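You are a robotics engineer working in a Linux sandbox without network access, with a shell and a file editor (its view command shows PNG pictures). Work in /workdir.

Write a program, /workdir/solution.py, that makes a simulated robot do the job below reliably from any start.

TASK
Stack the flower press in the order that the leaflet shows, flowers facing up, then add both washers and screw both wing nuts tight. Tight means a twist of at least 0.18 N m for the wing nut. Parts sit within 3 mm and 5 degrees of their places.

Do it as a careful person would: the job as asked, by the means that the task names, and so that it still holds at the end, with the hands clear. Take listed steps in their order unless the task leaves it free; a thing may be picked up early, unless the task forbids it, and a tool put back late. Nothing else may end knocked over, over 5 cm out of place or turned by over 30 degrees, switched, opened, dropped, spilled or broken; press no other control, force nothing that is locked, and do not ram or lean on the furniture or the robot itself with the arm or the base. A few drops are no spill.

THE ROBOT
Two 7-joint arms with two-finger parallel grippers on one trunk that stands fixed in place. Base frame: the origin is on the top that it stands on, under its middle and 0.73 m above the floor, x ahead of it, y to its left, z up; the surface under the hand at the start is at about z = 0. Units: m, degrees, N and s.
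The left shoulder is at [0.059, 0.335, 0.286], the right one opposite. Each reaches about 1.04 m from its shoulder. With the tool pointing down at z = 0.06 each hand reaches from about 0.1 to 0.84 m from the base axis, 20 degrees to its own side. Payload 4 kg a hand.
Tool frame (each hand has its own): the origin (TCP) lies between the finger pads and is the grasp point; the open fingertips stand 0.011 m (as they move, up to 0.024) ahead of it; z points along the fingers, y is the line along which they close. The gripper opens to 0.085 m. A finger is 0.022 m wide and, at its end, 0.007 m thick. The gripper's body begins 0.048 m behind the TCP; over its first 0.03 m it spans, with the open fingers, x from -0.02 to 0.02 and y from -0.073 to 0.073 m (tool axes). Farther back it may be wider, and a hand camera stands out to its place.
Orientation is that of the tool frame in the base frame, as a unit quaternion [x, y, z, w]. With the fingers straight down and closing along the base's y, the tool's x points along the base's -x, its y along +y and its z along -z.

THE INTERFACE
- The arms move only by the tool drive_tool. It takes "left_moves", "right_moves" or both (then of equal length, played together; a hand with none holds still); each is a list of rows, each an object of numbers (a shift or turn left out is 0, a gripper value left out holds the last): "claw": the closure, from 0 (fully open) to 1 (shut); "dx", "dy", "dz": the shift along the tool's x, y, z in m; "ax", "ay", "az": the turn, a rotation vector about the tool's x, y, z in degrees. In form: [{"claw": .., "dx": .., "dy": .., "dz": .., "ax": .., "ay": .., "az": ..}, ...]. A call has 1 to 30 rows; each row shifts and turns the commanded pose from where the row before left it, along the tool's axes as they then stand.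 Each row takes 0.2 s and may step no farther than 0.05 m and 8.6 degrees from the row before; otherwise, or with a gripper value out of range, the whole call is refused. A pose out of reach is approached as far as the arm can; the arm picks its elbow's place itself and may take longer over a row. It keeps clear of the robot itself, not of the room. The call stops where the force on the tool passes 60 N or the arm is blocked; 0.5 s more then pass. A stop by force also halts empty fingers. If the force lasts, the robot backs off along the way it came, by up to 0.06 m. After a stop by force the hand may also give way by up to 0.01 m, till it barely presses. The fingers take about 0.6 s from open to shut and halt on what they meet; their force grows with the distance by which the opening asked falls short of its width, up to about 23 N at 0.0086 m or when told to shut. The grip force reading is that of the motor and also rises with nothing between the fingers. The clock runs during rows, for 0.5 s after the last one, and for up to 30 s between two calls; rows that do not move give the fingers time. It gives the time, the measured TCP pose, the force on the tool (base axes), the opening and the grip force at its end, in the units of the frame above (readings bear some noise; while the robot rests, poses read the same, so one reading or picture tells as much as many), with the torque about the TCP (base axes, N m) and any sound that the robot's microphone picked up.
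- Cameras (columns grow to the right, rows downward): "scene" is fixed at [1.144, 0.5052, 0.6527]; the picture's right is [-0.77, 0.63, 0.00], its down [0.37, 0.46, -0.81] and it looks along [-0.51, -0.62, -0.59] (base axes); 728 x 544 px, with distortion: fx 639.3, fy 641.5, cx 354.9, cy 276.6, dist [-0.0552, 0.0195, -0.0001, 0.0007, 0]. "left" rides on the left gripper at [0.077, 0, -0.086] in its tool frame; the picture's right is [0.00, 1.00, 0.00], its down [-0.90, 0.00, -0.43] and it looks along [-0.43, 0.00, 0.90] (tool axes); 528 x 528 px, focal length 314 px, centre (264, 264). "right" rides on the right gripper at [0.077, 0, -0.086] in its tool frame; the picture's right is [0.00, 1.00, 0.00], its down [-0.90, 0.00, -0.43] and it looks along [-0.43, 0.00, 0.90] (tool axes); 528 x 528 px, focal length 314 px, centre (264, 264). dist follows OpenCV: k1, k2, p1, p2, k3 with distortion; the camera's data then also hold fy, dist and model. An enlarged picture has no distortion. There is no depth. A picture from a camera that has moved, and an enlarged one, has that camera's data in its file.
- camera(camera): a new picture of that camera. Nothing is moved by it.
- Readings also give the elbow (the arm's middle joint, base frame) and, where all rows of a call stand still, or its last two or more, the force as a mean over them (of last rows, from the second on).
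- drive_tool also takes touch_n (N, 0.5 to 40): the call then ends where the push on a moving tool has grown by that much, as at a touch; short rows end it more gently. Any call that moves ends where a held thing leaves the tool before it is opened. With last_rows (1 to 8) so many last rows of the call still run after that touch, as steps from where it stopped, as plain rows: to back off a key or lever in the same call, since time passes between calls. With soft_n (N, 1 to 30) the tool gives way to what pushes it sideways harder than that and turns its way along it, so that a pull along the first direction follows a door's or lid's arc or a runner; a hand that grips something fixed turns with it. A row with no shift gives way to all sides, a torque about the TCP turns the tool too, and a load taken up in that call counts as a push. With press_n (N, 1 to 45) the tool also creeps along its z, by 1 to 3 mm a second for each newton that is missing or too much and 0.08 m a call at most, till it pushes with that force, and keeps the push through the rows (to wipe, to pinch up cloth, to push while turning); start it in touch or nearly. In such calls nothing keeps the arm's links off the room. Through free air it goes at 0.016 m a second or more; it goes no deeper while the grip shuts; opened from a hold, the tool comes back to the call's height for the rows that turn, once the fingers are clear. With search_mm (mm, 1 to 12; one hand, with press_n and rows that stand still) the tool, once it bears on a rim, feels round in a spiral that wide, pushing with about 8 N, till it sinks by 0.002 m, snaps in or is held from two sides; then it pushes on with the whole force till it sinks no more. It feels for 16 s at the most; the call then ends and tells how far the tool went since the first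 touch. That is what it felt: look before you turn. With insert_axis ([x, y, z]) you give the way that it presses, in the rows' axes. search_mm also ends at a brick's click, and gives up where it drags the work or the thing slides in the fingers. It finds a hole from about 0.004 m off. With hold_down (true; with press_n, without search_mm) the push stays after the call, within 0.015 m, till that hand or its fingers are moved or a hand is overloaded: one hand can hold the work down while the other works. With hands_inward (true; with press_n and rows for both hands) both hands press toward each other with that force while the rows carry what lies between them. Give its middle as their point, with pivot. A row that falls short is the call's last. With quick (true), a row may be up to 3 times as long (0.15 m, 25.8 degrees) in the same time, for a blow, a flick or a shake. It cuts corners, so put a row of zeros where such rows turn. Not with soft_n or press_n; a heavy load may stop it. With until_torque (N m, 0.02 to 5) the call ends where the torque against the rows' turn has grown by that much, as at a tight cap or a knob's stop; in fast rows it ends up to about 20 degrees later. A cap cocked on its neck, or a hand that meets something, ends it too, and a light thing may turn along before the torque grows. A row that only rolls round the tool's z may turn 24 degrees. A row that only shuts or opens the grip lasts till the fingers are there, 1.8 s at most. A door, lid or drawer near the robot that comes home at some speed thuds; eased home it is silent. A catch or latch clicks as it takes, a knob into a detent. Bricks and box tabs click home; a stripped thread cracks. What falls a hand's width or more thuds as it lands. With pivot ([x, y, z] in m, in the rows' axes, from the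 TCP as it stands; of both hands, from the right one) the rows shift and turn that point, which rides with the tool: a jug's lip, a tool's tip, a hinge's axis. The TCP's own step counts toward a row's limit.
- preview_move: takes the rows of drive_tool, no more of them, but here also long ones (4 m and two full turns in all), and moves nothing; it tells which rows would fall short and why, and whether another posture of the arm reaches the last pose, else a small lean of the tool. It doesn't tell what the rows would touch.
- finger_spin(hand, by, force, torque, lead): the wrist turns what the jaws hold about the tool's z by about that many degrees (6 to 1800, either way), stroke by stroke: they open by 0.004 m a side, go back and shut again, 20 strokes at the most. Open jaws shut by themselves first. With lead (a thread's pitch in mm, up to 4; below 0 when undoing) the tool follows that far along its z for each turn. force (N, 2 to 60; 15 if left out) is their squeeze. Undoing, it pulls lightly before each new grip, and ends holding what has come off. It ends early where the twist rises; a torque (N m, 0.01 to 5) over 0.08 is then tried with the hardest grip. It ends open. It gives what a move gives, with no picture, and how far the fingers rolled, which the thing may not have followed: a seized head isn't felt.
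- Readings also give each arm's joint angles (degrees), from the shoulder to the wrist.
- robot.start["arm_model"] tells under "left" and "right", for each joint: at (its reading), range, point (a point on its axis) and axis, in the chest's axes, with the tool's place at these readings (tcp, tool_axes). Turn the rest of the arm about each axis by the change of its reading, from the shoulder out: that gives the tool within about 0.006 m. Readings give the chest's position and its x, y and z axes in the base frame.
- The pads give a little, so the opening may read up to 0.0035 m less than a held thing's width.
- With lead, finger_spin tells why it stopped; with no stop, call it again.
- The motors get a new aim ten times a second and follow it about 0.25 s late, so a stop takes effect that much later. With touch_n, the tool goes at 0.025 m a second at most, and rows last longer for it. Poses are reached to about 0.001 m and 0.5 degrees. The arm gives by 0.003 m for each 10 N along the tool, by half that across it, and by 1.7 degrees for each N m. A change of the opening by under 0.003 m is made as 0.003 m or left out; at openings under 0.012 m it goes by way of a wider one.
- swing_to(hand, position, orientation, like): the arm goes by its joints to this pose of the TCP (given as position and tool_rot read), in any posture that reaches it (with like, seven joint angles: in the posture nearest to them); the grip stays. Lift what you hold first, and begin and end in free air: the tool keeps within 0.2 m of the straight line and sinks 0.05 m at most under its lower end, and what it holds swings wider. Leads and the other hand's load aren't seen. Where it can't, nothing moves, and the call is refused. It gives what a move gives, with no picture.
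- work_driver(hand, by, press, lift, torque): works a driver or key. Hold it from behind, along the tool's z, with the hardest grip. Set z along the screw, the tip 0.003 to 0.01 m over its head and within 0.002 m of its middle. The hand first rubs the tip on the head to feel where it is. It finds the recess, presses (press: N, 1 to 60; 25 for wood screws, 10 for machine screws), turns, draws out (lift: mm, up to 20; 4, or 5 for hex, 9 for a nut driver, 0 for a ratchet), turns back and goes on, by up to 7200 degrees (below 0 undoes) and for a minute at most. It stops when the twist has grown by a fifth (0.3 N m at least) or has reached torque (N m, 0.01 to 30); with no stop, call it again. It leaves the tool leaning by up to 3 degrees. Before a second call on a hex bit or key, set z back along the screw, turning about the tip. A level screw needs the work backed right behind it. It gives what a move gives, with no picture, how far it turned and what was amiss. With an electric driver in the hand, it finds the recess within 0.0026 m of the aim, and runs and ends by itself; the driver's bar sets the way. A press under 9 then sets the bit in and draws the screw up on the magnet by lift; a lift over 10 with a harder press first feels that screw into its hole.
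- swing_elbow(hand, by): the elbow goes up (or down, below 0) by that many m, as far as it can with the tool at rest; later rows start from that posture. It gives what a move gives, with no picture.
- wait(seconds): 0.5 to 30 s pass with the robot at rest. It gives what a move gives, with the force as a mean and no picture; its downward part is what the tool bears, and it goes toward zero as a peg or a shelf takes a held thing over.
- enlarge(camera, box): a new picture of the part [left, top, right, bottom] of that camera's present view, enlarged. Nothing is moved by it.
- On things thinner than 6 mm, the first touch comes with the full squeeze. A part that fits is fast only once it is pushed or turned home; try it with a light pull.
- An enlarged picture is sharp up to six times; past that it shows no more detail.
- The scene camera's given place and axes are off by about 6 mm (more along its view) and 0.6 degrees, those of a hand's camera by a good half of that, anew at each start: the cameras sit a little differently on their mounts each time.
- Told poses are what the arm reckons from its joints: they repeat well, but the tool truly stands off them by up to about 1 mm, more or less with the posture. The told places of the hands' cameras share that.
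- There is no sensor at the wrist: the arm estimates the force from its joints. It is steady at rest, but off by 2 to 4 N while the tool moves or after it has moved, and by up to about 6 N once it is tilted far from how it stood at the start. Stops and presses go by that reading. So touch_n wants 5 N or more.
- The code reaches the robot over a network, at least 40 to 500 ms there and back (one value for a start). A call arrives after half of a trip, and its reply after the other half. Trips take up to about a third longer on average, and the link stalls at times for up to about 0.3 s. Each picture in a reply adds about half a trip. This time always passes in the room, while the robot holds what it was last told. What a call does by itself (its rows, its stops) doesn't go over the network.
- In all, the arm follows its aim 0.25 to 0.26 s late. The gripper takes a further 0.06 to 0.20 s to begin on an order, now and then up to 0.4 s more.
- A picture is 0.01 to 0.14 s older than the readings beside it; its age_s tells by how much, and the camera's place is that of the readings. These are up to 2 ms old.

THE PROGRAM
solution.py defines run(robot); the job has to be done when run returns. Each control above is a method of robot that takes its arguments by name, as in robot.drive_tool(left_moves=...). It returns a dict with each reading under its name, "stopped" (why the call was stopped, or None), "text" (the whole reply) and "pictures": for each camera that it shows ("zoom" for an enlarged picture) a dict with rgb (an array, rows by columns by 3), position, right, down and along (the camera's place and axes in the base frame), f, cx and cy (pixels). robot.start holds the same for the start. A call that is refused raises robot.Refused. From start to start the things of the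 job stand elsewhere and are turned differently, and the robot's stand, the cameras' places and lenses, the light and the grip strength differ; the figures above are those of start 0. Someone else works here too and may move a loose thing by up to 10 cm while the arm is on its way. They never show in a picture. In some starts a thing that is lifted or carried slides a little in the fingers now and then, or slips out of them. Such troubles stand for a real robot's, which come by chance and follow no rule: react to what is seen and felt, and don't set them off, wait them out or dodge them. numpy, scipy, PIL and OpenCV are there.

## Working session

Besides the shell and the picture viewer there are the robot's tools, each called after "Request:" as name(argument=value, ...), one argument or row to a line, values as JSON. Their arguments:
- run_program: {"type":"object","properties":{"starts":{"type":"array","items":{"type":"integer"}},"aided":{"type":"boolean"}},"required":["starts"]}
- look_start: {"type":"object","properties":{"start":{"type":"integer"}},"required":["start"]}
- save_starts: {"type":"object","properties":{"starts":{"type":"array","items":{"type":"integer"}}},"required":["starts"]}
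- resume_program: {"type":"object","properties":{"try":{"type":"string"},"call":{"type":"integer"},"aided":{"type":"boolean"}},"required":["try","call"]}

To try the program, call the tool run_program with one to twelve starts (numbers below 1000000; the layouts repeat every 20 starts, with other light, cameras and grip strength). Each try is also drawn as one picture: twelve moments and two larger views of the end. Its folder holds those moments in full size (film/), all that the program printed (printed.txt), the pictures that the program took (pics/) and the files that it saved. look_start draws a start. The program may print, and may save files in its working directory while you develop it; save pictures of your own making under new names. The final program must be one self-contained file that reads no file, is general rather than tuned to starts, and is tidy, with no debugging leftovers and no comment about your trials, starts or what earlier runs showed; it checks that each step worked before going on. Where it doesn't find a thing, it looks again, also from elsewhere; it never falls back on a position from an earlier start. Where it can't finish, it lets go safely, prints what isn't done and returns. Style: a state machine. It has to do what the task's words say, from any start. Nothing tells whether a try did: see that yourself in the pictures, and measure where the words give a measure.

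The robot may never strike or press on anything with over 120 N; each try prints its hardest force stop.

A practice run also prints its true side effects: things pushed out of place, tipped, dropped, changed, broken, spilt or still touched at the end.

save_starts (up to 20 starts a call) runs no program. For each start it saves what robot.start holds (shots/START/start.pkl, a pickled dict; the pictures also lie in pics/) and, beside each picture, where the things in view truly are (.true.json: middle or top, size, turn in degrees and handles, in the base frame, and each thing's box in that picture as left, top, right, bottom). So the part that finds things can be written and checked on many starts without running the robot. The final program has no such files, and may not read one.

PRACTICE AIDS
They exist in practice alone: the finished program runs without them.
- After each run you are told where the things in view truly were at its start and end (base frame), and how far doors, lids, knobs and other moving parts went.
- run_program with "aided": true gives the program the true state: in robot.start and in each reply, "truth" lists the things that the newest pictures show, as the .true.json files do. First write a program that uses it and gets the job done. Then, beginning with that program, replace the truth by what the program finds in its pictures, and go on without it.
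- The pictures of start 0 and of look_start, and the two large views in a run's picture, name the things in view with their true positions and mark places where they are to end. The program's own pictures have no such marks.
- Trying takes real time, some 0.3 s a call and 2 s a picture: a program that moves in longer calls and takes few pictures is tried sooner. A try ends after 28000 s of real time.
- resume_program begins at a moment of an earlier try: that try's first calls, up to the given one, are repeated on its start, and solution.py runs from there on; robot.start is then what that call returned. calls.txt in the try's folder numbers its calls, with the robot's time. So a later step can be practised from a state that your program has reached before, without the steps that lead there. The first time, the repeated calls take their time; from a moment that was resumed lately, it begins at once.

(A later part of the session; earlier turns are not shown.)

```bash
cd /workdir && sed -n 1,470p dev/p5*.py
```

```text
# ---------------------------------------------------------------- grips

LEANS = (0, 10, -10, 20, -18, 28, 36, 44)
PLATE_OPENING = 0.070
WASHER_OPENING = 0.034
NUT_OPENING = 0.042
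HUB_OPENING = 0.028
HUB_WIDTHS = (0.011, 0.0148)
NUT_VIEW_Z = CARRY_Z + 0.006


@dataclass
class Plan:
    """One way for an arm to do a step: the poses that it has to take, and what comes after it."""
    arm: Arm
    poses: list
    opening: float
    cost: float = 0.0
    part: Part = None
    then: object = None


def pose_for(in_hand, goal):
    """The pose that brings a frame which rides with the tool as near as can be to a goal frame."""
    azimuth, lean = pose_of(goal @ invert(in_hand))[3:]
    return pose_with(in_hand[:3, 3], goal[:3, 3], azimuth, lean)


def lean_to_level(in_hand):
    """The lean at which the z axis of a frame that rides with the tool points up."""
    return float(np.degrees(np.arctan2(in_hand[0, 2], -in_hand[2, 2])))


def over(pose):
    return raised(pose, max(CARRY_Z, pose[2] + 0.06))


def pinch(place, lowest, width, azimuth, lean=0.0):
    """The pose that brings the fingertips, closed to a width, to a place but no lower than a height."""
    z = max(place[2], lowest + 0.009 * abs(np.sin(np.radians(lean))))
    return pose_with((0, 0, fingertip_reach(width)), at_height(place, z), azimuth, lean)


def lowest_fingertip(pose, width):
    return apply(tool_frame(pose), box_corners((-0.009, 0.009), [0], [fingertip_reach(width)]))[:, 2].min()


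def finger_prints(pose, opening, width):
    """Points that the fingertips sweep as they close from an opening to a width."""
    ys = np.linspace(width / 2 + 0.003, opening / 2 + 0.007, 4)
    return apply(tool_frame(pose), box_corners(np.linspace(-0.011, 0.011, 5), [*ys, *-ys], [fingertip_reach(width)]))


def plate_grip(plate, floor, azimuth, lean, offset=0.0, overhang=0.0045):
    """The pose in which the fingertips take a plate by its long edges and reach a little below it."""
    thickness = THICKNESS[plate.kind]
    spare = np.clip(plate.centre[2] - thickness - floor - 0.0045, -0.0005, 0.0025)
    place = apply(plate.frame, (offset, 0, -min(thickness + overhang, 0.0095)))
    return pinch(place, floor + spare, PLATE_SIZE[1], azimuth, lean)


def press_viewpoints(centre, azimuth, lean, asides=(0.07, -0.07), depths=(0.10, 0.085)):
    """Poses from which the camera sees both bolts past the fingers and what they hold."""
    poses = np.array([pose_with((0.045 + 0.0005 * min(lean, 0), aside, depth), at_height(centre, BOLT_TOP_Z), azimuth, lean)
                      for aside in asides for depth in depths])
    poses[:, 2] = np.maximum(poses[:, 2], CARRY_Z)
    return poses


def bolt_poses(top, point_in_tool, azimuth, lean):
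    """The pose from which a held point and a bolt's top are both seen, and the one that joins them."""
    viewpoint = pose_with(np.add(point_in_tool, (0.028, 0, 0)), top + 0.02 * UP, azimuth, lean)
    return [raised(viewpoint, max(viewpoint[2], CARRY_Z)), pose_with(point_in_tool, top, azimuth, lean)]


# ---------------------------------------------------------------- the job

STROKE_STEP = 22.5
HOLDING_SPOTS = np.array([(-0.028, 0.0, 0.0), (-0.034, 0.014, 0.0), (-0.034, -0.014, 0.0)])
HOLDING_LEANS = (-60, -55, -50, -45, -40, -30, 40, 50, 60, 70)
HOLDING_FORCE = 25.0
TIGHT_OPENING = 0.0146
TIGHT_TWIST = 0.85
EASED_BY = 2.5
MOST_STEPS = 18
MOST_SETBACKS = 10
MOST_STATES = 120


class Job:
    """The state machine. Each state is a method that does one thing, checks it, and gives the next state."""

    def __init__(self, robot):
        self.robot, self.room = robot, Room()
        self.arms = [Arm(robot, side, self.room) for side in ("left", "right")]
        self.arm, self.to_calibrate = self.arms[1], list(self.arms)
        self.overview = None
        self.steps, self.done = [], 0
        self.loose, self.false_leads, self.vacated = [], [], []
        self.nutted, self.tight_at = set(), {}
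        self.search_places = [0.0, 0.22, -0.22]
        self.mishap, self.press_in_doubt = None, False
        self.setbacks = self.misses = self.states_run = 0
        self.random, self.whim = np.random.default_rng(0), np.zeros(4)

    def run(self, state):
        while state is not None:
            note_state(self, state)
            try:
                state = state()
            except (Setback, self.robot.Refused) as setback:
                print(f"Setback: {setback}.")
                self.setbacks += 1
                self.whim = self.random.normal(0.0, 0.1 * min(self.setbacks, 3), 4)
                state = self.recover
            self.states_run += 1
            if state is not None and (self.setbacks > MOST_SETBACKS or self.states_run > MOST_STATES):
                state = self.finish

    # -- progress: a step is a kind of part and, for washers and nuts, the bolt (1 or -1) that it goes on

    @property
    def wanted(self):
        return self.steps[self.done][0]

    @property
    def end(self):
        return self.steps[self.done][1]

    @property
    def stacked(self):
        return ["base"] + [kind for kind, _ in self.steps[:self.done] if kind in KIT]

    @property
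    def bolt(self):
        return bolt_top(self.room.press, self.end)

    @property
    def seat(self):
        """Height of a washer's top on the lid, where a nut comes to rest."""
        return self.room.stack_top + WASHER_THICKNESS

    def step_done(self):
        self.room.stack_top += THICKNESS.get(self.wanted, 0.0)
        self.done += 1
        self.setbacks = self.misses = self.states_run = 0
        self.mishap, self.false_leads, self.whim = None, [], np.zeros(4)
        note('STEP DONE', self.done, dump(self))
        return self.next_step

    # -- choosing and moving

    def best(self, plans, least_ease=-0.3):
        """The plan that an arm takes best, and its merit. After a setback a whim favours other ways than before."""
        best, best_merit = None, -np.inf
        for plan in sorted(plans, key=lambda plan: plan.cost):
            azimuth, lean = plan.poses[0][3:]
            cost = plan.cost + self.whim @ (plan.arm.outward, *heading(azimuth)[:2], lean / 30)
            cost += 0.06 * (plan.arm is not self.arm) + abs(wrap(azimuth - plan.arm.pose[3])) / 4000
            if 0.7 - cost > best_merit:
                ease = plan.arm.ease(plan.poses, plan.opening).min()
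                merit = min(ease, 0.7) - cost - 3.0 * (ease < 0)
                if ease > least_ease and merit > best_merit:
                    best, best_merit = plan, merit
        return best, best_merit

    def choose(self, plans):
        plan, merit = self.best(plans)
        if plan is None:
            raise Setback("no arm can get there")
        note('plan', plan.arm.side, plan.poses[0], merit)
        return plan

    def go(self, plan):
        """Take a plan's first pose, with the other arm out of the way unless it holds the press."""
        self.arm = plan.arm
        for other in self.arms:
            if self.room.holder is None and (other is not self.arm or other.is_twisted()):
                other.park()
        self.arm.travel(plan.poses[0], None if self.arm.load else plan.opening)
        return plan

    def look_over(self, spot):
        """A picture of the ground around a spot."""
        across, middle = bearing(self.room.board[:3, 1]), self.room.board[:3, 3]
        plans = [Plan(arm, [pose_with((0, 0, 0.25), at_height(spot + pull * (middle - spot), BOARD_Z), across + turn, lean)],
                      FULL_OPENING, abs(wrap(turn, 180)) / 200 + lean / 100 + 2 * pull)
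                 for arm, turn, lean, pull in itertools.product(self.arms, range(0, 360, 30), (0, 12, 25), (0, 0.25, 0.5))]
        return self.go(self.choose(plans)).arm.look()

    # -- keeping track of the parts

    def in_stock(self):
        return [part for part in self.loose if part.kind == self.wanted]

    def cover_of(self, plate):
        return next((other for other in self.loose
                     if other is not plate and other.kind == plate.under and plate.overlap(other, 0.004)[0] > 0), None)

    def stack_overlap(self, plate):
        return plate.overlap(Part("base", self.room.press), 0.01)[0]

    def plates_in(self, view, spot, size):
        levels = (0.018, 0.027) + ((0.011, 0.04, 0.055, 0.07, 0.085) if self.setbacks else ())
        return [plate for plate in measure_plates(view, spot, size, levels, self.room.board)
                if plate.kind != "base" and not (plate.kind == self.stacked[-1] and self.stack_overlap(plate) > 0.7)]

    def small_parts_in(self, view, spot, size):
        """Loose washers or nuts, whichever are wanted, on the board and on the lid."""
        finder, z = (find_nuts, BOARD_Z) if self.wanted == "nut" else (find_washers, RAIL_Z)
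        stack, *posts = self.room.press_bodies()
        found = finder(view.without(stack, *posts), level_frame(at_height(spot, z), 0.0), (size, size))
        if not self.setbacks:
            return [part for part in found if board_margin(self.room.board, part.centre) > 0]
        on_lid = finder(view, self.room.on_press(self.room.stack_top), PLATE_SIZE)
        return found + [part for part in on_lid if min(gap(part.centre, bolt_top(self.room.press, end)) for end in (1, -1)) > 0.011]

    def take_stock(self, view, spot, size):
        """Note the loose parts of the sort now wanted that a picture shows around a spot."""
        found = (self.plates_in if self.wanted in KIT else self.small_parts_in)(view, spot, size)
        found = [part for part in found if all(gap(part.centre, lead) > 0.02 for lead in self.false_leads)]
        for part in found:
            part.view = view
        self.loose = found + [old for old in self.loose
                              if not any(new.kind == old.kind and gap(new.centre, old.centre) < 0.02 for new in found)]
        note('stock', stock_text(found))
        return found

    def approach(self, plan, tolerance):
        """Go over a part and look at it again; gives it as it lies now, or None if it is no longer there."""
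        old = self.go(plan).part
        self.loose.remove(old)
        for part in self.take_stock(self.arm.look(), old.centre, 0.26):
            if part.kind == old.kind and gap(part.centre, old.centre) < tolerance:
                return part
        self.mishap, self.misses = old.centre, self.misses + 1
        if self.misses % 3 == 0:
            raise Setback(f"the {old.kind} is not where it was seen")
        return None

    def dismiss(self, part):
        """What did not stand a close look is passed over until a search finds nothing else."""
        self.loose.remove(part)
        self.false_leads.append(part.centre)
        return self.next_step

    def ground_around(self, part):
        """How much room there is at points beside a part, as a function."""
        if part.view is None:
            return self.room.to_press
        ground = Ground(part.view.without(part.corners(0.002), *self.room.press_bodies()), self.room.board)
        return lambda points: np.minimum(ground.clearance(points), self.room.to_press(points) - 0.003)

    def pick_up(self, part, least, most):
        self.arm.grasp(part, least, most)
        self.loose.remove(part)
        self.arm.lift()

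    def update_load(self, zoom, frame, support):
        """Note how a small part sits in the hand. Its height there is taken as known until something goes amiss."""
        load = self.arm.load
        note('in hand', slip_text(zoom.tool @ load.frame, frame), support)
        if support < 0.6:
            raise Setback(f"the {load.part.kind} cannot be made out in the hand")
        frame = zoom.settle(frame, (zoom.tool @ load.frame)[2, 3], 0.0 if self.setbacks % 2 else 0.002)
        load.frame = invert(zoom.tool) @ frame
        return frame

    def sight_press(self, view):
        """Update the press's place from the plate that is on top of it; False if the picture does not show that."""
        known = self.room.board if self.room.press is None else self.room.press
        tops = [plate for plate in measure_plates(view, known[:3, 3], 0.45, [self.room.stack_top], self.room.board)
                if plate.kind == self.stacked[-1]
                and abs(plate.centre[2] - self.room.stack_top) < (0.013 if self.arm.mount is None else 0.004)]
        if tops:
            top, yaw = min(tops, key=lambda plate: gap(plate.centre, known[:3, 3])), bearing(known[:3, 0])
            self.room.press = level_frame(at_height(top.centre, BOARD_Z), yaw + wrap(top.yaw - yaw, 180))
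            note('press', top.centre, top.yaw)
        return bool(tops)

    def sight_bolts(self, view):
        """Update the press's place from both bolts; gives the sightings (view, end, pixel)."""
        sightings, tops = [], []
        radius, scales, slack = (0.022, (0.93, 0.98, 1.03, 1.08), 0.015) if self.arm.mount is None else (0.01, (1.0,), 0.0025)
        for end in (1, -1):
            guess = bolt_top(self.room.press, end)
            zoom = self.arm.look_closely(guess, radius + 0.006)
            tops.append(find_bolt(zoom, guess, radius, scales) if view.sees(guess)[0] else None)
            if tops[-1] is None:
                raise Setback("the bolts are not in sight")
            sightings.append((zoom, end, zoom.project(tops[-1])))
        if abs(gap(*tops) - 2 * HOLE_X) > slack:
            raise Setback("what was seen are not the two bolts")
        note('bolts', (press_between(tops) - self.room.press)[:2, 3] * 1000, gap(*tops) * 1000, bearing(tops[0] - tops[1]))
        self.room.press = press_between(tops)
        return sightings

    def sight_bolt(self, zoom):
        """Update the place of the bolt now worked on; False if the picture does not show its top."""
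        top = find_bolt(zoom, self.bolt, 0.009)
        if top is not None:
            note('bolt', (top - self.bolt)[:2] * 1000)
            self.room.press = translated(self.room.press, top - self.bolt)
        return top is not None

    # -- states: getting ready

    def next_step(self):
        if not self.steps:
            return self.find_workplace
        if self.done == len(self.steps):
            return self.finish
        if self.to_calibrate or self.press_in_doubt:
            return self.locate_press
        if self.wanted == "nut" and self.end in self.nutted:
            return self.revisit_press
        if not self.in_stock():
            return self.search
        return {"washer": self.take_washer, "nut": self.take_nut}.get(self.wanted, self.take_plate)

    def find_workplace(self):
        """Find the board and the leaflet from the fixed camera or, failing that, from a raised hand."""
        for arm in self.arms:
            arm.park(swing=True)
        if self.setbacks % 3 == 2:
            self.arm.travel(np.array([0.5, 0.1 * self.arm.outward, 0.4, 0.0, 15.0]))
            self.overview = self.arm.look()
        else:
            self.overview = View(self.robot.camera(camera="scene")["pictures"]["scene"])
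        self.room.board = find_board(self.overview)
        self.room.leaflet = find_leaflet(self.overview, self.room.board)
        if self.setbacks % 3 == 1:
            corners = apply(leaflet_sheet(self.room.leaflet), rectangle_outline(LEAFLET_SIZE)[0])
            zoom = self.robot.enlarge(camera="scene", box=box_around(self.overview, corners, 0.02))["pictures"]["zoom"]
            self.plan_steps(read_order(View(zoom), self.room.leaflet))
            return self.next_step
        return self.read_leaflet

    def read_leaflet(self):
        """Read the leaflet from close by, and correct by its place what was found from afar."""
        leaflet = self.room.leaflet
        target, facing = apply(leaflet_sheet(leaflet), leaflet_cell(2)), bearing(-leaflet[:3, 1])
        plans = [Plan(arm, [pose_with(apply(arm.camera_in_tool, distance * UP), target, facing + turn, lean)], FULL_OPENING,
                      abs(turn) / 100 + abs(lean + 5) / 100)
                 for arm, distance, turn, lean in itertools.product(self.arms, (0.31, 0.35), (0, 15, -15), (0, -10, -20, -30))]
        view = self.go(self.choose(plans)).arm.look()
        leaflet, support = fit_leaflet(view, leaflet, (0.03, 0.03, 0.004, 0.005, 0.005, 0.03), (0.04, 0.025, 0.012, 0.004))
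        note('leaflet', (leaflet - self.room.leaflet)[:3, 3] * 1000, leaflet[:3, 3], bearing(leaflet[:3, 0]), support)
        if support < 0.7:
            raise Setback("the leaflet is not in sight")
        order = read_order(view, leaflet)
        seen, _ = fit_leaflet(self.overview, self.room.leaflet, (0.03, 0.03, 0.03, 0.012, 0.012, 0.012), (0.005, 0.003))
        self.overview.mount = invert(self.overview.told) @ leaflet @ invert(seen) @ self.overview.frame
        self.room.board, self.room.leaflet = find_board(self.overview), leaflet
        note('board', self.room.board[:3, 3], bearing(self.room.board[:3, 0]), order)
        self.plan_steps(order)
        return self.next_step

    def plan_steps(self, order):
        self.steps = [(kind, 0) for kind in order] + [("washer", 1), ("washer", -1), ("nut", 1), ("nut", -1)]

    def locate_press(self):
        spot = (self.room.board if self.room.press is None else self.room.press)[:3, 3]
        view = self.look_over(spot)
        found = self.sight_press(view)
        if self.room.press is not None:
            self.take_stock(view, spot, 0.5)
            if self.wanted in KIT and any(self.stack_overlap(plate) > 0 for plate in self.in_stock()) and not self.to_calibrate:
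                return self.take_plate
        if not found:
            raise Setback("the press is not in sight")
        self.press_in_doubt = False
        return self.calibrate if self.to_calibrate else self.revisit_press if self.setbacks else self.next_step

    def calibrate(self):
        """Find where a hand's camera sits by looking at the bolts from several sides."""
        arm = self.arm if self.arm in self.to_calibrate else self.to_calibrate[0]
        centre, along = self.room.press[:3, 3], bearing(self.room.press[:3, 0])
        plans = []
        for turn, depth in zip((0, 90, 180, 270), 2 * (0.11, 0.07)):
            plans.append(self.best([Plan(arm, press_viewpoints(centre, along + turn + slack, lean, [0.0], [depth]), FULL_OPENING,
                                         abs(lean) / 100 + abs(slack) / 400)
                                    for slack in (0, 25, -25) for lean in LEANS], 0.0)[0])
        plans = sorted(filter(None, plans), key=lambda plan: arm.posture(plan.poses[0])[0][6])
        if len(plans) >= 2 and self.setbacks < MOST_SETBACKS - 3:
            sightings = []
            for plan in plans[::1 if arm.read("joint angles")[6] < 0 else -1]:
                sightings += self.sight_bolts(self.go(plan).arm.look())
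            mount, press, miss = fit_mount(sightings, self.room.press)
            note('calibrated', arm.side, mount[:3, 3] * 1000, np.degrees(cv2.Rodrigues(mount[:3, :3])[0].ravel()), miss * 1000, len(sightings), press[:2, 3], bearing(press[:3, 0]))
            if miss > 0.001:
                raise Setback("the sightings of the bolts do not agree")
            arm.mount, self.room.press = mount, press
        self.to_calibrate.remove(arm)
        return self.calibrate if self.to_calibrate else self.next_step

    def search(self):
        """Look over the board, part by part, until the wanted part is found."""
        aside = (0.0, 0.0, -0.13, 0.1)[self.setbacks % 4]
        mishap, self.mishap = self.mishap, None
        for look in range(0 if mishap is not None and board_margin(self.room.board, mishap) > -0.1 else 1, 4):
            if look:
                self.search_places.append(self.search_places.pop(0))
            spot = apply(self.room.board, (self.search_places[0] * (1 + 3 * abs(aside)), aside, 0)) if look else mishap
            self.take_stock(self.look_over(spot), spot, 0.5)
            if self.in_stock():
                return self.next_step
        self.false_leads.clear()
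        lid = next((part for part in self.loose if part.kind == "lid"), None)
        if lid is None or self.setbacks % 3:
            raise Setback(f"no {self.wanted} is in sight")
        self.loose.append(Part(self.wanted, translated(lid.frame, -THICKNESS["lid"] * UP), under="lid"))
        return self.take_plate

    # -- states: the plates

    def stack_goals(self, kind):
        """Where a plate goes on the press, as (frame, cost); the prints are all to point one way."""
        top = self.room.stack_top + THICKNESS[kind]
        either_way = kind == "spacer" or not set(self.stacked) & set(FLOWERS)
        return [(self.room.on_press(top), 0.0), (self.room.on_press(top, 180.0), 0.0 if either_way else 2.0)]

    def rail_goals(self, kind):
        """Free places on the rails, as (frame, cost); best are those from which the press is easily reached."""
        goals = []
        for place in self.vacated:
            plate = Part(kind, translated(place, THICKNESS[kind] * UP))
            if not any(other.kind in KIT and plate.overlap(other, 0.02)[0] > 0 for other in self.loose):
                for turn in (0.0, 180.0):
                    turned = Part(kind, plate.frame @ level_frame(0 * UP, turn))
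                    goals.append((turned.frame, min(0.7 - self.best(self.stacking_plans(turned))[1], 6.0)))
        return goals

    def carrying_plans(self, plate, goals, then):
        floor = self.room.floor_under(plate.centre)
        for arm, side, lean in itertools.product(self.arms, (0, 180), LEANS):
            grip = plate_grip(plate, floor, plate.yaw + side, lean)
            for goal, cost in goals:
                laid = pose_for(invert(tool_frame(grip)) @ plate.frame, goal)
                yield Plan(arm, [over(grip), grip, moved(laid, 0.005 * UP), raised(laid, CARRY_Z)], PLATE_OPENING,
                           cost + abs(lean) / 60 + 0.1 * (lean < 0), plate, then)

    def stacking_plans(self, plate):
        """A plate that lies on or against the press goes before others of its kind."""
        for plan in self.carrying_plans(plate, self.stack_goals(plate.kind), self.thread_plate):
            if plan.arm.mount is not None:
                viewpoints = press_viewpoints(self.room.press[:3, 3], *plan.poses[2][3:])
                plan.poses.append(viewpoints[plan.arm.ease(viewpoints, PLATE_OPENING).argmax()])
                plan.cost += 0.5 * max(1.7 - plate.score, 0.0) - 5.0 * (self.stack_overlap(plate) > 0)
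                yield plan

    def take_plate(self):
        """Take the next plate, or first one that lies on it; one that is far from the press is laid nearer."""
        plans = [plan for plate in self.in_stock() if not self.cover_of(plate) for plan in self.stacking_plans(plate)]
        if self.best(plans)[1] < -1.0:
            for plate in self.in_stock():
                plate = self.cover_of(plate) or plate
                plans += self.carrying_plans(plate, [(goal, cost + 1.0) for goal, cost in self.rail_goals(plate.kind)], self.put_down)
        plan = self.choose(plans)
        plate = self.approach(plan, 0.015)
        if plate is None or self.cover_of(plate) or abs(wrap(plate.yaw - plan.part.yaw, 180)) > 15:
            return self.next_step
        arm, floor, room_at = self.arm, self.room.floor_under(plate.centre), self.ground_around(plate)
        azimuth, lean = plan.poses[1][3] + wrap(plate.yaw - plan.poses[1][3], 180), plan.poses[1][4]
        grips = [plate_grip(plate, floor, azimuth, lean, offset) for offset in (0.0, 0.012, -0.012, 0.024, -0.024)]
        clear = [grip for grip in grips if room_at(finger_prints(grip, PLATE_OPENING, PLATE_SIZE[1])).min() > 0.001]
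        grip = clear[0] if clear else plate_grip(plate, floor, azimuth, lean, overhang=0.0)
        note('grip', grip, len(clear), gap(grip, grips[0]))
        arm.move(moved(grip, 0.022 * UP))
        if not arm.move(grip, touch_n=6):
```

```bash
cd /workdir && sed -n 471,930p dev/p5*.py
```

```text
            arm.move(moved(arm.pose, 0.0035 * UP))
        if abs(plate.centre[2] - THICKNESS[plate.kind] - RAIL_Z) < 0.002 and tilt_of(plate.frame) < 2.5:
            self.vacated.append(level_frame(at_height(plate.centre, RAIL_Z), plate.yaw))
        self.pick_up(plate, PLATE_SIZE[1] - 0.004, PLATE_SIZE[1] + 0.002)
        return plan.then

    def thread_plate(self):
        """Measure the bolts and the plate in the hand from one place, then lower the plate over the bolts."""
        arm, load, room = self.arm, self.arm.load, self.room
        thickness, spread = THICKNESS[self.wanted], (0.006, 0.002, 0.004, 0.03, 0.1, 0.03)
        plans = []
        for goal, cost in self.stack_goals(self.wanted):
            laid = pose_for(load.frame, goal)
            plans += [Plan(arm, [viewpoint, moved(laid, 0.005 * UP), raised(laid, CARRY_Z)], PLATE_OPENING, cost)
                      for viewpoint in press_viewpoints(room.press[:3, 3], *laid[3:])]
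        view = self.go(self.choose(plans)).arm.look()
        self.sight_bolts(view)
        frame = find_held_plate(view, view.tool @ load.frame, spread)
        holes = [hole for hole in apply(frame, [(HOLE_X, 0, 0), (-HOLE_X, 0, 0)]) if view.sees(hole)[0]]
        frame, support = fit_plate(view, frame, spread, [arm.look_closely(hole, 0.012) for hole in holes])
        note('in hand', slip_text(view.tool @ load.frame, frame), support)
        if support < 0.7:
            raise Setback(f"the {self.wanted} cannot be made out in the hand")
        load.frame = invert(view.tool) @ frame
        turn = 0.0 if frame[:3, 0] @ room.press[:3, 0] > 0 else 180.0
        above = pose_for(load.frame, room.on_press(BOLT_TOP_Z + thickness + 0.002, turn))
        aim = arm.close_in(above)
        free = arm.move(moved(aim, -0.007 * UP), touch_n=6)
        view = arm.look()
        frame, support = fit_plate(view, view.tool @ load.frame, spread)
        note('entered', slip_text(view.tool @ load.frame, frame), support)
        load.frame = invert(view.tool) @ frame
        if not free or apply(frame, [(HOLE_X, 0, -thickness), (-HOLE_X, 0, -thickness)])[:, 2].max() > BOLT_TOP_Z - 0.0018:
            raise Setback(f"the {self.wanted} did not go over the bolts")
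        tips = lowest_fingertip(above, PLATE_SIZE[1])
        arm.move(moved(above, (room.stack_top + 0.001 - min(tips, BOLT_TOP_Z + 0.001)) * UP), touch_n=6)
        rep(arm, 'down')
        arm.release(PLATE_OPENING, CARRY_Z + 0.012)
        return self.check_stack

    def check_stack(self):
        """Tell from the top of the stack whether the next plate is on it."""
        view, room = self.arm.look(), self.room
        for kind, z in ((self.wanted, room.stack_top + THICKNESS[self.wanted]), (self.stacked[-1], room.stack_top)):
            frame, support = fit_plate(view, room.on_press(z), (0.003, 0.003, 0.005, 0.03, 0.05, 0.03))
            seen, turn = name_plate(view, frame, board_colour_in(view, room.board))
            note('top', kind, seen, turn, slip_text(room.on_press(z), frame), support)
            if seen != kind or support < 0.6 or tilt_of(frame) > 2.5 or np.linalg.norm((frame - room.on_press(z))[:3, 3]) > 0.004:
                continue
            if kind != self.wanted:
                return self.search
            if kind in FLOWERS and not set(self.stacked) & set(FLOWERS):
                room.press = room.on_press(BOARD_Z, turn)
            return self.step_done()
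        self.setbacks += 1
        return self.locate_press

    # -- states: the washers

    def washer_plans(self, washer, arms):
        floor, room_at = self.room.floor_under(washer.centre), self.ground_around(washer)
        for arm, lean in itertools.product(arms, (0, 10, -10, 20, 30)):
            at_bolt = self.best([Plan(arm, bolt_poses(self.bolt, 0.019 * UP, azimuth, lean), WASHER_OPENING)
                                 for azimuth in range(0, 360, 45)], 0.05)[0]
            for azimuth in range(0, 360, 10) if at_bolt and arm.mount is not None else ():
                grip = pinch(washer.centre - 0.005 * UP, floor - 0.0005, 2 * WASHER_RADIUS, azimuth, lean)
                room = room_at(finger_prints(grip, WASHER_OPENING, 2 * WASHER_RADIUS))
                cost = abs(lean) / 60 + 2.0 * (room < 0.001).any() + np.maximum(1 - room / 0.008, 0).mean() * 4
                yield Plan(arm, [over(grip), grip], WASHER_OPENING, cost - washer.score, washer)

    def take_washer(self):
        washer = self.approach(self.choose([plan for part in self.in_stock() for plan in self.washer_plans(part, self.arms)]), 0.015)
        if washer is None:
            return self.next_step
        arm = self.arm
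        zoom = arm.look_closely(washer.centre, 0.02)
        place, score = seek(zoom, WASHER_OUTLINE, washer.centre, 0.006, 0.00015)
        washer.frame, support = fit_washer(zoom, level_frame(place, 0.0), (0.004, 0.004, 0.008, 0.03, 0.03))
        for support_z in (RAIL_Z, self.room.floor_under(washer.centre)):
            washer.frame = zoom.settle(washer.frame, support_z + WASHER_THICKNESS, 0.003)
        note('washer', place, score, washer.centre, tilt_of(washer.frame), support)
        if support < 0.6:
            return self.dismiss(washer)
        grip = self.go(self.choose(self.washer_plans(washer, [arm]))).poses[1]
        aim = arm.close_in(moved(grip, 0.008 * UP), (0.012, 0.0))
        if not arm.move(moved(aim, -0.008 * UP), touch_n=6):
            arm.move(moved(arm.pose, 0.001 * UP))
        washer.frame = level_frame(washer.centre, grip[3])
        self.pick_up(washer, 2 * WASHER_RADIUS - 0.0035, 2 * WASHER_RADIUS + 0.0015)
        return self.thread_washer

    def fit_held_washer(self, zoom):
        load = self.arm.load
        place, _ = seek(zoom, WASHER_OUTLINE, apply(zoom.tool, load.frame[:3, 3]), 0.006, 0.00015)
        fits = [fit_washer(zoom, frame, (0.003, 0.001, 0.003, 0.05, 0.15))
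                for frame in (zoom.tool @ load.frame, rigid((zoom.tool @ load.frame)[:3, :3], place))]
        return self.update_load(zoom, *max(fits, key=lambda fit: fit[1]))

    def thread_washer(self):
        arm, load = self.arm, self.arm.load
        viewpoint = self.go(self.choose([Plan(arm, bolt_poses(self.bolt, load.frame[:3, 3], azimuth, arm.pose[4]), WASHER_OPENING)
                                         for azimuth in arm.pose[3] + np.arange(0, 360, 15)])).poses[0]
        zoom = arm.look_closely([self.bolt, apply(arm.frame, load.frame[:3, 3])], 0.014)
        if not self.sight_bolt(zoom):
            raise Setback("the bolt is not in sight")
        self.fit_held_washer(zoom)
        lean = viewpoint[4] + np.clip(lean_to_level(load.frame) - viewpoint[4], -15, 15)
        aim = arm.close_in(pose_with(load.frame[:3, 3], self.bolt + (WASHER_THICKNESS + 0.002) * UP, viewpoint[3], lean),
                           (0.008, 0.004, 0.0))
        depth = np.clip(lowest_fingertip(arm.pose, 2 * WASHER_RADIUS) - self.room.stack_top - 0.0005, 0.006, 0.009)
        arm.move(moved(aim, -depth * UP), touch_n=5)
        rep(arm, 'entered')
        frame = self.fit_held_washer(arm.look_closely(apply(arm.frame, load.frame[:3, 3]), 0.014))
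        if gap(frame[:3, 3], self.bolt) > 0.0025 or frame[2, 3] > BOLT_TOP_Z - 0.0005:
            raise Setback("the washer did not go over the bolt")
        arm.release(WASHER_OPENING, CARRY_Z)
        arm.move(viewpoint)
        return self.check_washer

    def check_washer(self):
        zoom = self.arm.look_closely(self.bolt - 0.005 * UP, 0.02)
        if not self.sight_bolt(zoom):
            self.setbacks += 1
            return self.locate_press
        place, score = seek(zoom, ring_outline(WASHER_RADIUS), at_height(self.bolt, self.seat), 0.004, 0.00015)
        note('washer on the lid', (place - self.bolt)[:2] * 1000, score)
        if score > 0.5 and gap(place, self.bolt) < 0.002:
            return self.step_done()
        self.setbacks += 1
        return self.search

    # -- states: the wing nuts

    def stroke_plans(self, arm, azimuths, sweeps=(180.0,)):
        """Ways to turn the nut on the bolt: the poses are one above it, then those of a stroke."""
        place = at_height(self.bolt, self.seat + 0.0025)
        for azimuth, sweep in itertools.product(azimuths, sweeps) if arm.mount is not None and arm is not self.room.holder else ():
            poses = [pinch(place, 0.0, 2 * HUB_RADIUS, azimuth - turn) for turn in np.arange(0.0, sweep + 1, STROKE_STEP)]
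            wrist = np.abs(arm.posture(np.array(poses))[0][:, 6] - 15).max()
            yield Plan(arm, [raised(poses[0], NUT_VIEW_Z), *poses], NUT_OPENING, (180 - sweep) / 60 + max(wrist - 95, 0) / 150)

    def go_over_nut(self):
        self.go(self.choose([plan for arm in self.arms for plan in self.stroke_plans(arm, range(0, 360, 20), (180.0, 90.0))]))

    def nut_plans(self, nut):
        """Ways to lift a nut that stands, to stand up one that lies, or to move one to where there is room for that."""
        floor, room_at, corners = self.room.floor_under(nut.centre), self.ground_around(nut), nut.corners()
        axis, standing = heading(bearing(nut.frame[:3, 2])), tilt_of(nut.frame) < 15
        landing = nut.centre - np.outer((0.008, 0.018, 0.028), axis)
        room_to_stand = floor == BOARD_Z and min(room_at(landing).min(), board_margin(self.room.board, landing).min() - 0.008) > 0.008

        def plan(arm, grip, opening, width, cost, then):
            tight = room_at(finger_prints(grip, opening, width)) < 0.002
            return Plan(arm, [over(grip), grip], opening, cost + 2.5 * tight.any() + 4 * tight.mean() - nut.score, nut, then)

        for arm in self.arms:
            can_screw = self.best(self.stroke_plans(arm, range(0, 360, 20)), 0.0)[0] is not None
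            for turn in (0, 180):
                if standing and can_screw:
                    grip = pinch(at_height(nut.centre, floor + 0.003), 0.0, 2 * HUB_RADIUS, nut.yaw + turn)
                    yield plan(arm, grip, HUB_OPENING, 2 * HUB_RADIUS, 0.0, self.lift_nut)
                elif not standing and room_to_stand:
                    place = at_height(apply(nut.frame, WING_TIP * UP) - 0.008 * axis, floor + 0.0012)
                    grip = pinch(place, 0.0, 2 * WING_RADIUS, bearing(axis) + turn)
                    yield plan(arm, grip, NUT_OPENING, 2 * HUB_RADIUS, 0.0 if can_screw else 0.3, self.stand_nut)
            for turn, lean in itertools.product(range(0, 360, 15), (0, 15, -15)):
                extent = (corners - nut.centre) @ heading(nut.yaw + turn + 90)
                place = at_height(nut.centre + heading(nut.yaw + turn + 90) * (extent.min() + extent.max()) / 2, 0.0)
                grip = pinch(place, floor + 0.001, np.ptp(extent), nut.yaw + turn, lean)
                cost = 1.2 + 0.5 * abs(np.sin(np.radians(2 * turn))) + abs(lean) / 50
                yield plan(arm, grip, np.ptp(extent) + 0.009, np.ptp(extent), cost, self.shift_nut)

    def take_nut(self):
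        """Measure a loose nut from close by and bring the open fingers down beside it."""
        nut = self.approach(self.choose([plan for part in self.in_stock() for plan in self.nut_plans(part)]), 0.035)
        if nut is None:
            return self.next_step
        arm, floor = self.arm, self.room.floor_under(nut.centre)
        frame, support = measure_nut(arm.look_closely(nut.centre, 0.03), at_height(nut.centre, floor))
        note('nut', nut_middle(frame), bearing(frame[:3, 0]), tilt_of(frame), frame[2, 0], support)
        if support < 0.6:
            return self.dismiss(nut)
        nut.frame = frame
        plan = self.choose(self.nut_plans(nut))
        if plan.arm is not arm:
            return self.take_nut
        grip = self.go(plan).poses[1]
        aim = arm.close_in(moved(grip, 0.02 * UP), (0.006, 0.0))
        if not arm.move(moved(aim, -0.02 * UP), touch_n=5):
            if arm.pose[2] > grip[2] + 0.004:
                raise Setback("the fingers met something beside the nut")
            arm.move(moved(arm.pose, 0.001 * UP))
        self.loose.sort(key=lambda part: part is not nut)
        return plan.then

    def stand_nut(self):
        """Fingers that close slowly on the wings of a lying nut wedge it up onto its hub."""
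        arm, grip = self.arm, pose_of(self.arm.aim)
        arm.play(arm.rows_open(0.034, 0.030, 0.026, 0.022, 0.018))
        arm.move(moved(grip, 0.005 * UP))
        arm.play(arm.rows_open(0.0))
        rep(arm, 'wedged')
        arm.play(arm.rows_open(0.017))
        arm.release(NUT_OPENING, CARRY_Z)
        return self.take_nut

    def shift_nut(self):
        self.pick_up(self.loose[0], 0.002, 2 * WING_RADIUS + 0.003)
        return self.put_down

    def lift_nut(self):
        self.pick_up(self.loose[0], *HUB_WIDTHS)
        return self.start_nut

    def start_nut(self):
        """Set the nut on the bolt and turn it half a turn about its own axis under a light push."""
        arm, load = self.arm, self.arm.load
        plans = list(self.stroke_plans(arm, range(0, 360, 10)))
        for plan in plans:
            plan.poses[0] = bolt_poses(self.bolt, load.frame[:3, 3], plan.poses[0][3], 0.0)[0] + (0, 0, 0.006, 0, 0)
        azimuth = self.go(self.choose(plans)).poses[0][3]
        if not self.sight_bolt(arm.look_closely(self.bolt, 0.014)):
            raise Setback("the bolt is not in sight")
        zoom = arm.look_closely(nut_middle(arm.frame @ load.frame), 0.02)
        self.update_load(zoom, *find_held_nut(zoom, load.frame))
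        if abs(lean_to_level(load.frame)) > 5 or abs(load.frame[0, 3]) > 0.006:
            return self.put_down
        foot = load.frame[:3, 3]
        aim = arm.close_in(pose_with(foot, self.bolt + 0.002 * UP, azimuth), (0.008, 0.004, 0.0))
        arm.move(moved(aim, -0.01 * UP), touch_n=5)
        place = at_height(apply(tool_frame(aim), foot), apply(arm.frame, foot)[2])
        note('nut on the bolt', (place - self.bolt) * 1000)
        if place[2] > BOLT_TOP_Z - 0.001:
            raise Setback("the nut did not go onto the bolt")
        arm.play(arm.rows_to(*[pose_with(foot, place - 0.004 * UP, azimuth - turn) for turn in range(0, 181, 30)]))
        rep(arm, 'started')
        arm.load = None
        self.leave_nut(raised(aim, NUT_VIEW_Z))
        return self.screw_nut

    def leave_nut(self, start):
        """Take the push off the nut, open, and turn back to where the stroke began."""
        arm = self.arm
        turned = (start[3] - pose_of(arm.aim)[3] + 45) % 360 - 45
        rows = arm.rows_relax() + arm.rows_open(NUT_OPENING)
        arm.play(rows + arm.rows_to(raised(pose_of(arm.aim), start[2])) + arm.rows_roll(-turned))

    def grip_hub(self, pose):
        self.arm.play(self.arm.rows_to(pose) + self.arm.rows_open(0.0))
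        if not HUB_WIDTHS[0] < self.arm.opening < HUB_WIDTHS[1]:
            raise Setback("the fingers missed the nut's hub")

    def sight_nut_on_bolt(self):
        """The frame of the nut on the bolt now worked on, or None."""
        nut = find_nut_on_bolt(self.arm.look_closely(self.bolt, 0.03), self.bolt, self.seat)
        if nut is not None:
            note('nut on bolt', (nut[:3, 3] - at_height(self.bolt, self.seat)) * 1000, bearing(nut[:3, 0]), tilt_of(nut))
            self.room.press = translated(self.room.press, at_height(nut[:3, 3] - self.bolt, 0.0))
            self.room.post_radius, self.room.post_top = WING_RADIUS, self.seat + NUT_HEIGHT
            self.nutted.add(self.end)
        return nut

    def wings_to_press(self, nut):
        return bearing(nut[:3, 0]) - bearing(self.room.press[:3, 0])

    def plan_stroke(self, nut):
        """Go over the nut with the fingers either side of its wings; gives the poses of the stroke from there."""
        wings = bearing(nut[:3, 0])
        return self.go(self.choose(self.stroke_plans(self.arm, (wings, wings + 180), (180.0, 135.0, 90.0, 45.0)))).poses[1:]

    def screw_nut(self):
        """Look at the nut: one that is as it was when tight is done, one that stands high is run down by a few strokes."""
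        arm, nut = self.arm, self.sight_nut_on_bolt()
        if nut is None:
            self.nutted.discard(self.end)
            self.setbacks += 1
            return self.search if self.sight_bolt(arm.look_closely(self.bolt, 0.014)) else self.locate_press
        note('eased', self.wings_to_press(nut), self.tight_at)
        if self.end in self.tight_at and -10 < wrap(self.wings_to_press(nut) - self.tight_at[self.end], 180) < EASED_BY:
            return self.step_done()
        free_strokes = int((nut[2, 3] - self.seat - 0.0007) / (THREAD_PITCH / 2))
        if free_strokes < 1:
            return self.hold_press
        poses = self.plan_stroke(nut)
        sweep = poses[0][3] - poses[-1][3]
        for _ in range(min(free_strokes, 4) if sweep > 179 else 1):
            self.grip_hub(poses[0])
            arm.play(arm.rows_advance(0.008) + arm.rows_roll(sweep))
            note('stroke', stroke_text(arm))
            self.leave_nut(poses[0])
        arm.move(raised(poses[0], NUT_VIEW_Z))
        return self.screw_nut

    def holding_plans(self):
        """Ways for a slanted hand to press on the far half of the lid that leave the other room for strokes."""
        room = self.room
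        places, far_bolt = apply(room.on_press(room.stack_top), HOLDING_SPOTS * self.end), bolt_top(room.press, -self.end)
        for holder, turner in itertools.permutations(self.arms):
            turns = np.array([plan.poses[1] for plan in self.stroke_plans(turner, range(0, 360, 15), [0.0])])
            if not len(turns):
                continue
            ease, bodies = turner.ease(turns, NUT_OPENING), turner.body(turns, NUT_OPENING)
            poses = np.array([pinch(place, room.stack_top, 0.0, azimuth, lean)
                              for place, azimuth, lean in itertools.product(places, range(0, 360, 15), HOLDING_LEANS)])
            for pose in poses[holder.ease(poses, 0.0) > -0.3]:
                finger = apply(tool_frame(pose), np.outer(np.linspace(-0.02, 0.024, 12), UP)) - far_bolt
                to_far_nut = np.maximum(np.hypot(*finger.T[:2]) - WING_RADIUS, finger[:, 2] + BOLT_TOP_Z - room.post_top).min()
                free = np.minimum(ease, elbow_room(bodies, holder.body(pose[None], 0.0)))
                widest = np.min([np.roll(free, k) for k in range(16)], axis=0).max()
                if to_far_nut > 0.015:
                    yield Plan(holder, [raised(pose, CARRY_Z + 0.015), pose], 0.0, 1.0 - min(widest, 1.0) + 3.0 * (widest < 0))

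    def hold_press(self):
        """The press would spin before a nut got tight, so one hand holds it down while the other turns."""
        pose = self.go(self.choose(self.holding_plans())).poses[1]
        holder = self.arm
        holder.move(moved(pose, 0.008 * UP))
        tare = np.array(holder.read("ft_force"))
        holder.move(moved(pose, -0.005 * UP), touch_n=6)
        rep(holder, 'touch')
        holder.bear_down(HOLDING_FORCE, tare)
        if abs(holder.pose[2] - pose[2]) > 0.005 or holder.read("ft_force")[2] - tare[2] < HOLDING_FORCE - 8:
            self.press_in_doubt = True
            raise Setback("the fingers did not come down on the lid")
        self.room.holder = holder
        self.go_over_nut()
        return self.tighten_nut

    def let_go_of_press(self):
        if self.room.holder is not None:
            self.arm.park()
            self.arm, self.room.holder = self.room.holder, None
            self.arm.release(0.0, CARRY_Z + 0.015)

    def tighten_nut(self):
        """Give the nut one stroke in steps, which get small once its hub slips between the fingers.

        A tight nut stands still and its wings prise the fingers apart. That takes 0.4 N m or more,
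        well over the 0.18 N m asked for, and it also limits the twist.
        """
        arm, holder, nut = self.arm, self.room.holder, self.sight_nut_on_bolt()
        if nut is None:
            raise Setback("the nut is not in sight")
        poses, tight = self.plan_stroke(nut), False
        self.grip_hub(poses[0])
        width, tare = arm.opening, arm.read("torque")[2]
        sweep, step = poses[0][3] - poses[-1][3], STROKE_STEP
        while sweep > 1 and not tight:
            arm.play(arm.rows_roll(min(step, sweep)))
            sweep -= step
            note(stroke_text(arm), 'holder', np.array(arm.reading[f"{holder.side}_position"]) * 1000, arm.reading[f"{holder.side}_ft_force"])
            if arm.reading[f"{holder.side}_ft_force"][2] < holder.read("ft_force")[2] - HOLDING_FORCE / 2:
                raise Setback("the press is no longer held")
            if abs(arm.opening - width) > 0.0002:
                step = STROKE_STEP / 4
            tight = arm.opening > TIGHT_OPENING or arm.read("torque")[2] - tare > TIGHT_TWIST
        if tight:
            arm.play(arm.rows_roll(-STROKE_STEP / 4))
        self.leave_nut(raised(poses[0], NUT_VIEW_Z))
        return self.check_nut if tight else self.tighten_nut

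    def check_nut(self):
        """Note how the tight nut stands. Work on one nut can ease the other, so both come up again."""
        nut = self.sight_nut_on_bolt()
        if nut is None or nut[2, 3] > self.seat + 0.0015:
            raise Setback("the nut is not down on its washer")
        self.let_go_of_press()
        if not self.sight_press(self.look_over(self.room.press[:3, 3])):
            self.press_in_doubt = True
            raise Setback("the press is not in sight")
        self.tight_at[self.end] = self.wings_to_press(nut)
        if self.done < MOST_STEPS:
            self.steps[self.done + 1:] = [("nut", -self.end), ("nut", self.end)]
        return self.step_done()

    # -- states: setting things right

    def ground_goals(self, nut):
        """Places with room all round for a nut, as (frame, cost)."""
        spots = at_height(nut.centre, BOARD_Z) + box_corners(*2 * [np.arange(-0.16, 0.17, 0.01)], [0.0])
        room = np.minimum(self.ground_around(nut)(spots), board_margin(self.room.board, spots) - 0.01)
        room = np.minimum(room, self.room.to_press(spots) - 0.02)
        seen = np.all([nut.view.sees(spots + 0.025 * heading(angle)) for angle in (0, 90, 180, 270)], axis=0)
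        costs = 60 * np.maximum(0.042 - room, 0) + 2 * np.linalg.norm(spots - self.room.press[:3, 3], axis=1) + 1.0 * ~seen
        lifted = translated(nut.frame, -at_height(nut.centre, self.room.floor_under(nut.centre)))
        return [(level_frame(spots[k], turn) @ lifted, costs[k]) for k in np.argsort(costs)[:60:3] for turn in range(0, 360, 45)]

    def put_down(self):
        """Lay down what the hand holds: a plate on free rails, a nut on bare board, a washer where it was."""
        arm, load = self.arm, self.arm.load
        kind, opening = load.part.kind, min(arm.opening + 0.014, FULL_OPENING)
        goals = self.ground_goals(load.part) if kind == "nut" else self.rail_goals(kind) if kind in KIT else []
        plans = []
        for goal, cost in [*goals, (load.part.frame, 8.0)]:
            pose = pose_for(load.frame, goal)
            plans.append(Plan(arm, [raised(pose, max(pose[2] + 0.02, CARRY_Z)), pose], opening, cost, Part(kind, goal)))
        plan = self.go(self.choose(plans))
        arm.move(moved(plan.poses[1], 0.012 * UP))
        arm.move(moved(plan.poses[1], -0.003 * UP), touch_n=5)
        rep(arm, 'put down')
        arm.release(opening, CARRY_Z)
        self.loose.append(plan.part)
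        return self.next_step

    def revisit_press(self):
        """Go to where the present step's place on the press can be checked."""
        along = bearing(self.room.press[:3, 0])
        if self.wanted == "nut":
            self.go_over_nut()
            return self.screw_nut
        if self.wanted == "washer":
            self.go(self.choose([Plan(arm, bolt_poses(self.bolt, 0.02 * UP, azimuth, lean)[:1], FULL_OPENING, abs(lean) / 60)
                                 for arm, azimuth, lean in itertools.product(self.arms, range(0, 360, 30), LEANS) if arm.mount is not None]))
            return self.check_washer
        self.go(self.choose([Plan(arm, press_viewpoints(self.room.press[:3, 3], along + turn, lean, [0.0], [0.09]), FULL_OPENING, abs(lean) / 60)
                             for arm, turn, lean in itertools.product(self.arms, range(0, 360, 45), LEANS) if arm.mount is not None]))
        return self.check_stack

    def recover(self):
        """After a setback: try again with what the hand holds or lay it down; with an empty hand, look afresh."""
        arm = self.arm
        if arm.load is not None:
            arm.rise()
            kind = arm.load.part.kind
            if kind != self.wanted or arm.mount is None or self.setbacks % 3 == 0 or kind == "nut" and arm.opening > HUB_WIDTHS[1]:
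                self.press_in_doubt = True
                return self.put_down
            return {"washer": self.thread_washer, "nut": self.start_nut}.get(kind, self.thread_plate)
        self.mishap = arm.pose[:3]
        arm.release(min(arm.opening + 0.014, FULL_OPENING), CARRY_Z)
        self.press_in_doubt |= self.room.holder is not None
        self.let_go_of_press()
        if self.to_calibrate or self.press_in_doubt or self.done == len(self.steps):
            return self.next_step
        return self.revisit_press

    def finish(self):
        """Leave the hands empty and clear, and say what is not done."""
        tidying = [self.put_down] if self.arm.load else []
        tidying += [lambda: self.arm.release(min(self.arm.opening + 0.014, FULL_OPENING), CARRY_Z), self.let_go_of_press]
        tidying += [arm.park for arm in self.arms]
        for tidy in tidying:
            try:
                tidy()
            except (Setback, self.robot.Refused) as setback:
                print(f"Setback: {setback}.")
        if not self.steps:
            print("Not done: the leaflet could not be read, so nothing is assembled.")
        elif self.done < len(self.steps):
            print("Not done:", ", ".join(f"tighten nut {1 + (end < 0)}" if kind == "nut" else f"add {kind}"
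                                         for kind, end in dict.fromkeys(self.steps[self.done:])))
        else:
            print("The press is stacked and both wing nuts are tight.")


def run(robot):
    job = Job(robot)
    job.run(job.next_step)
```

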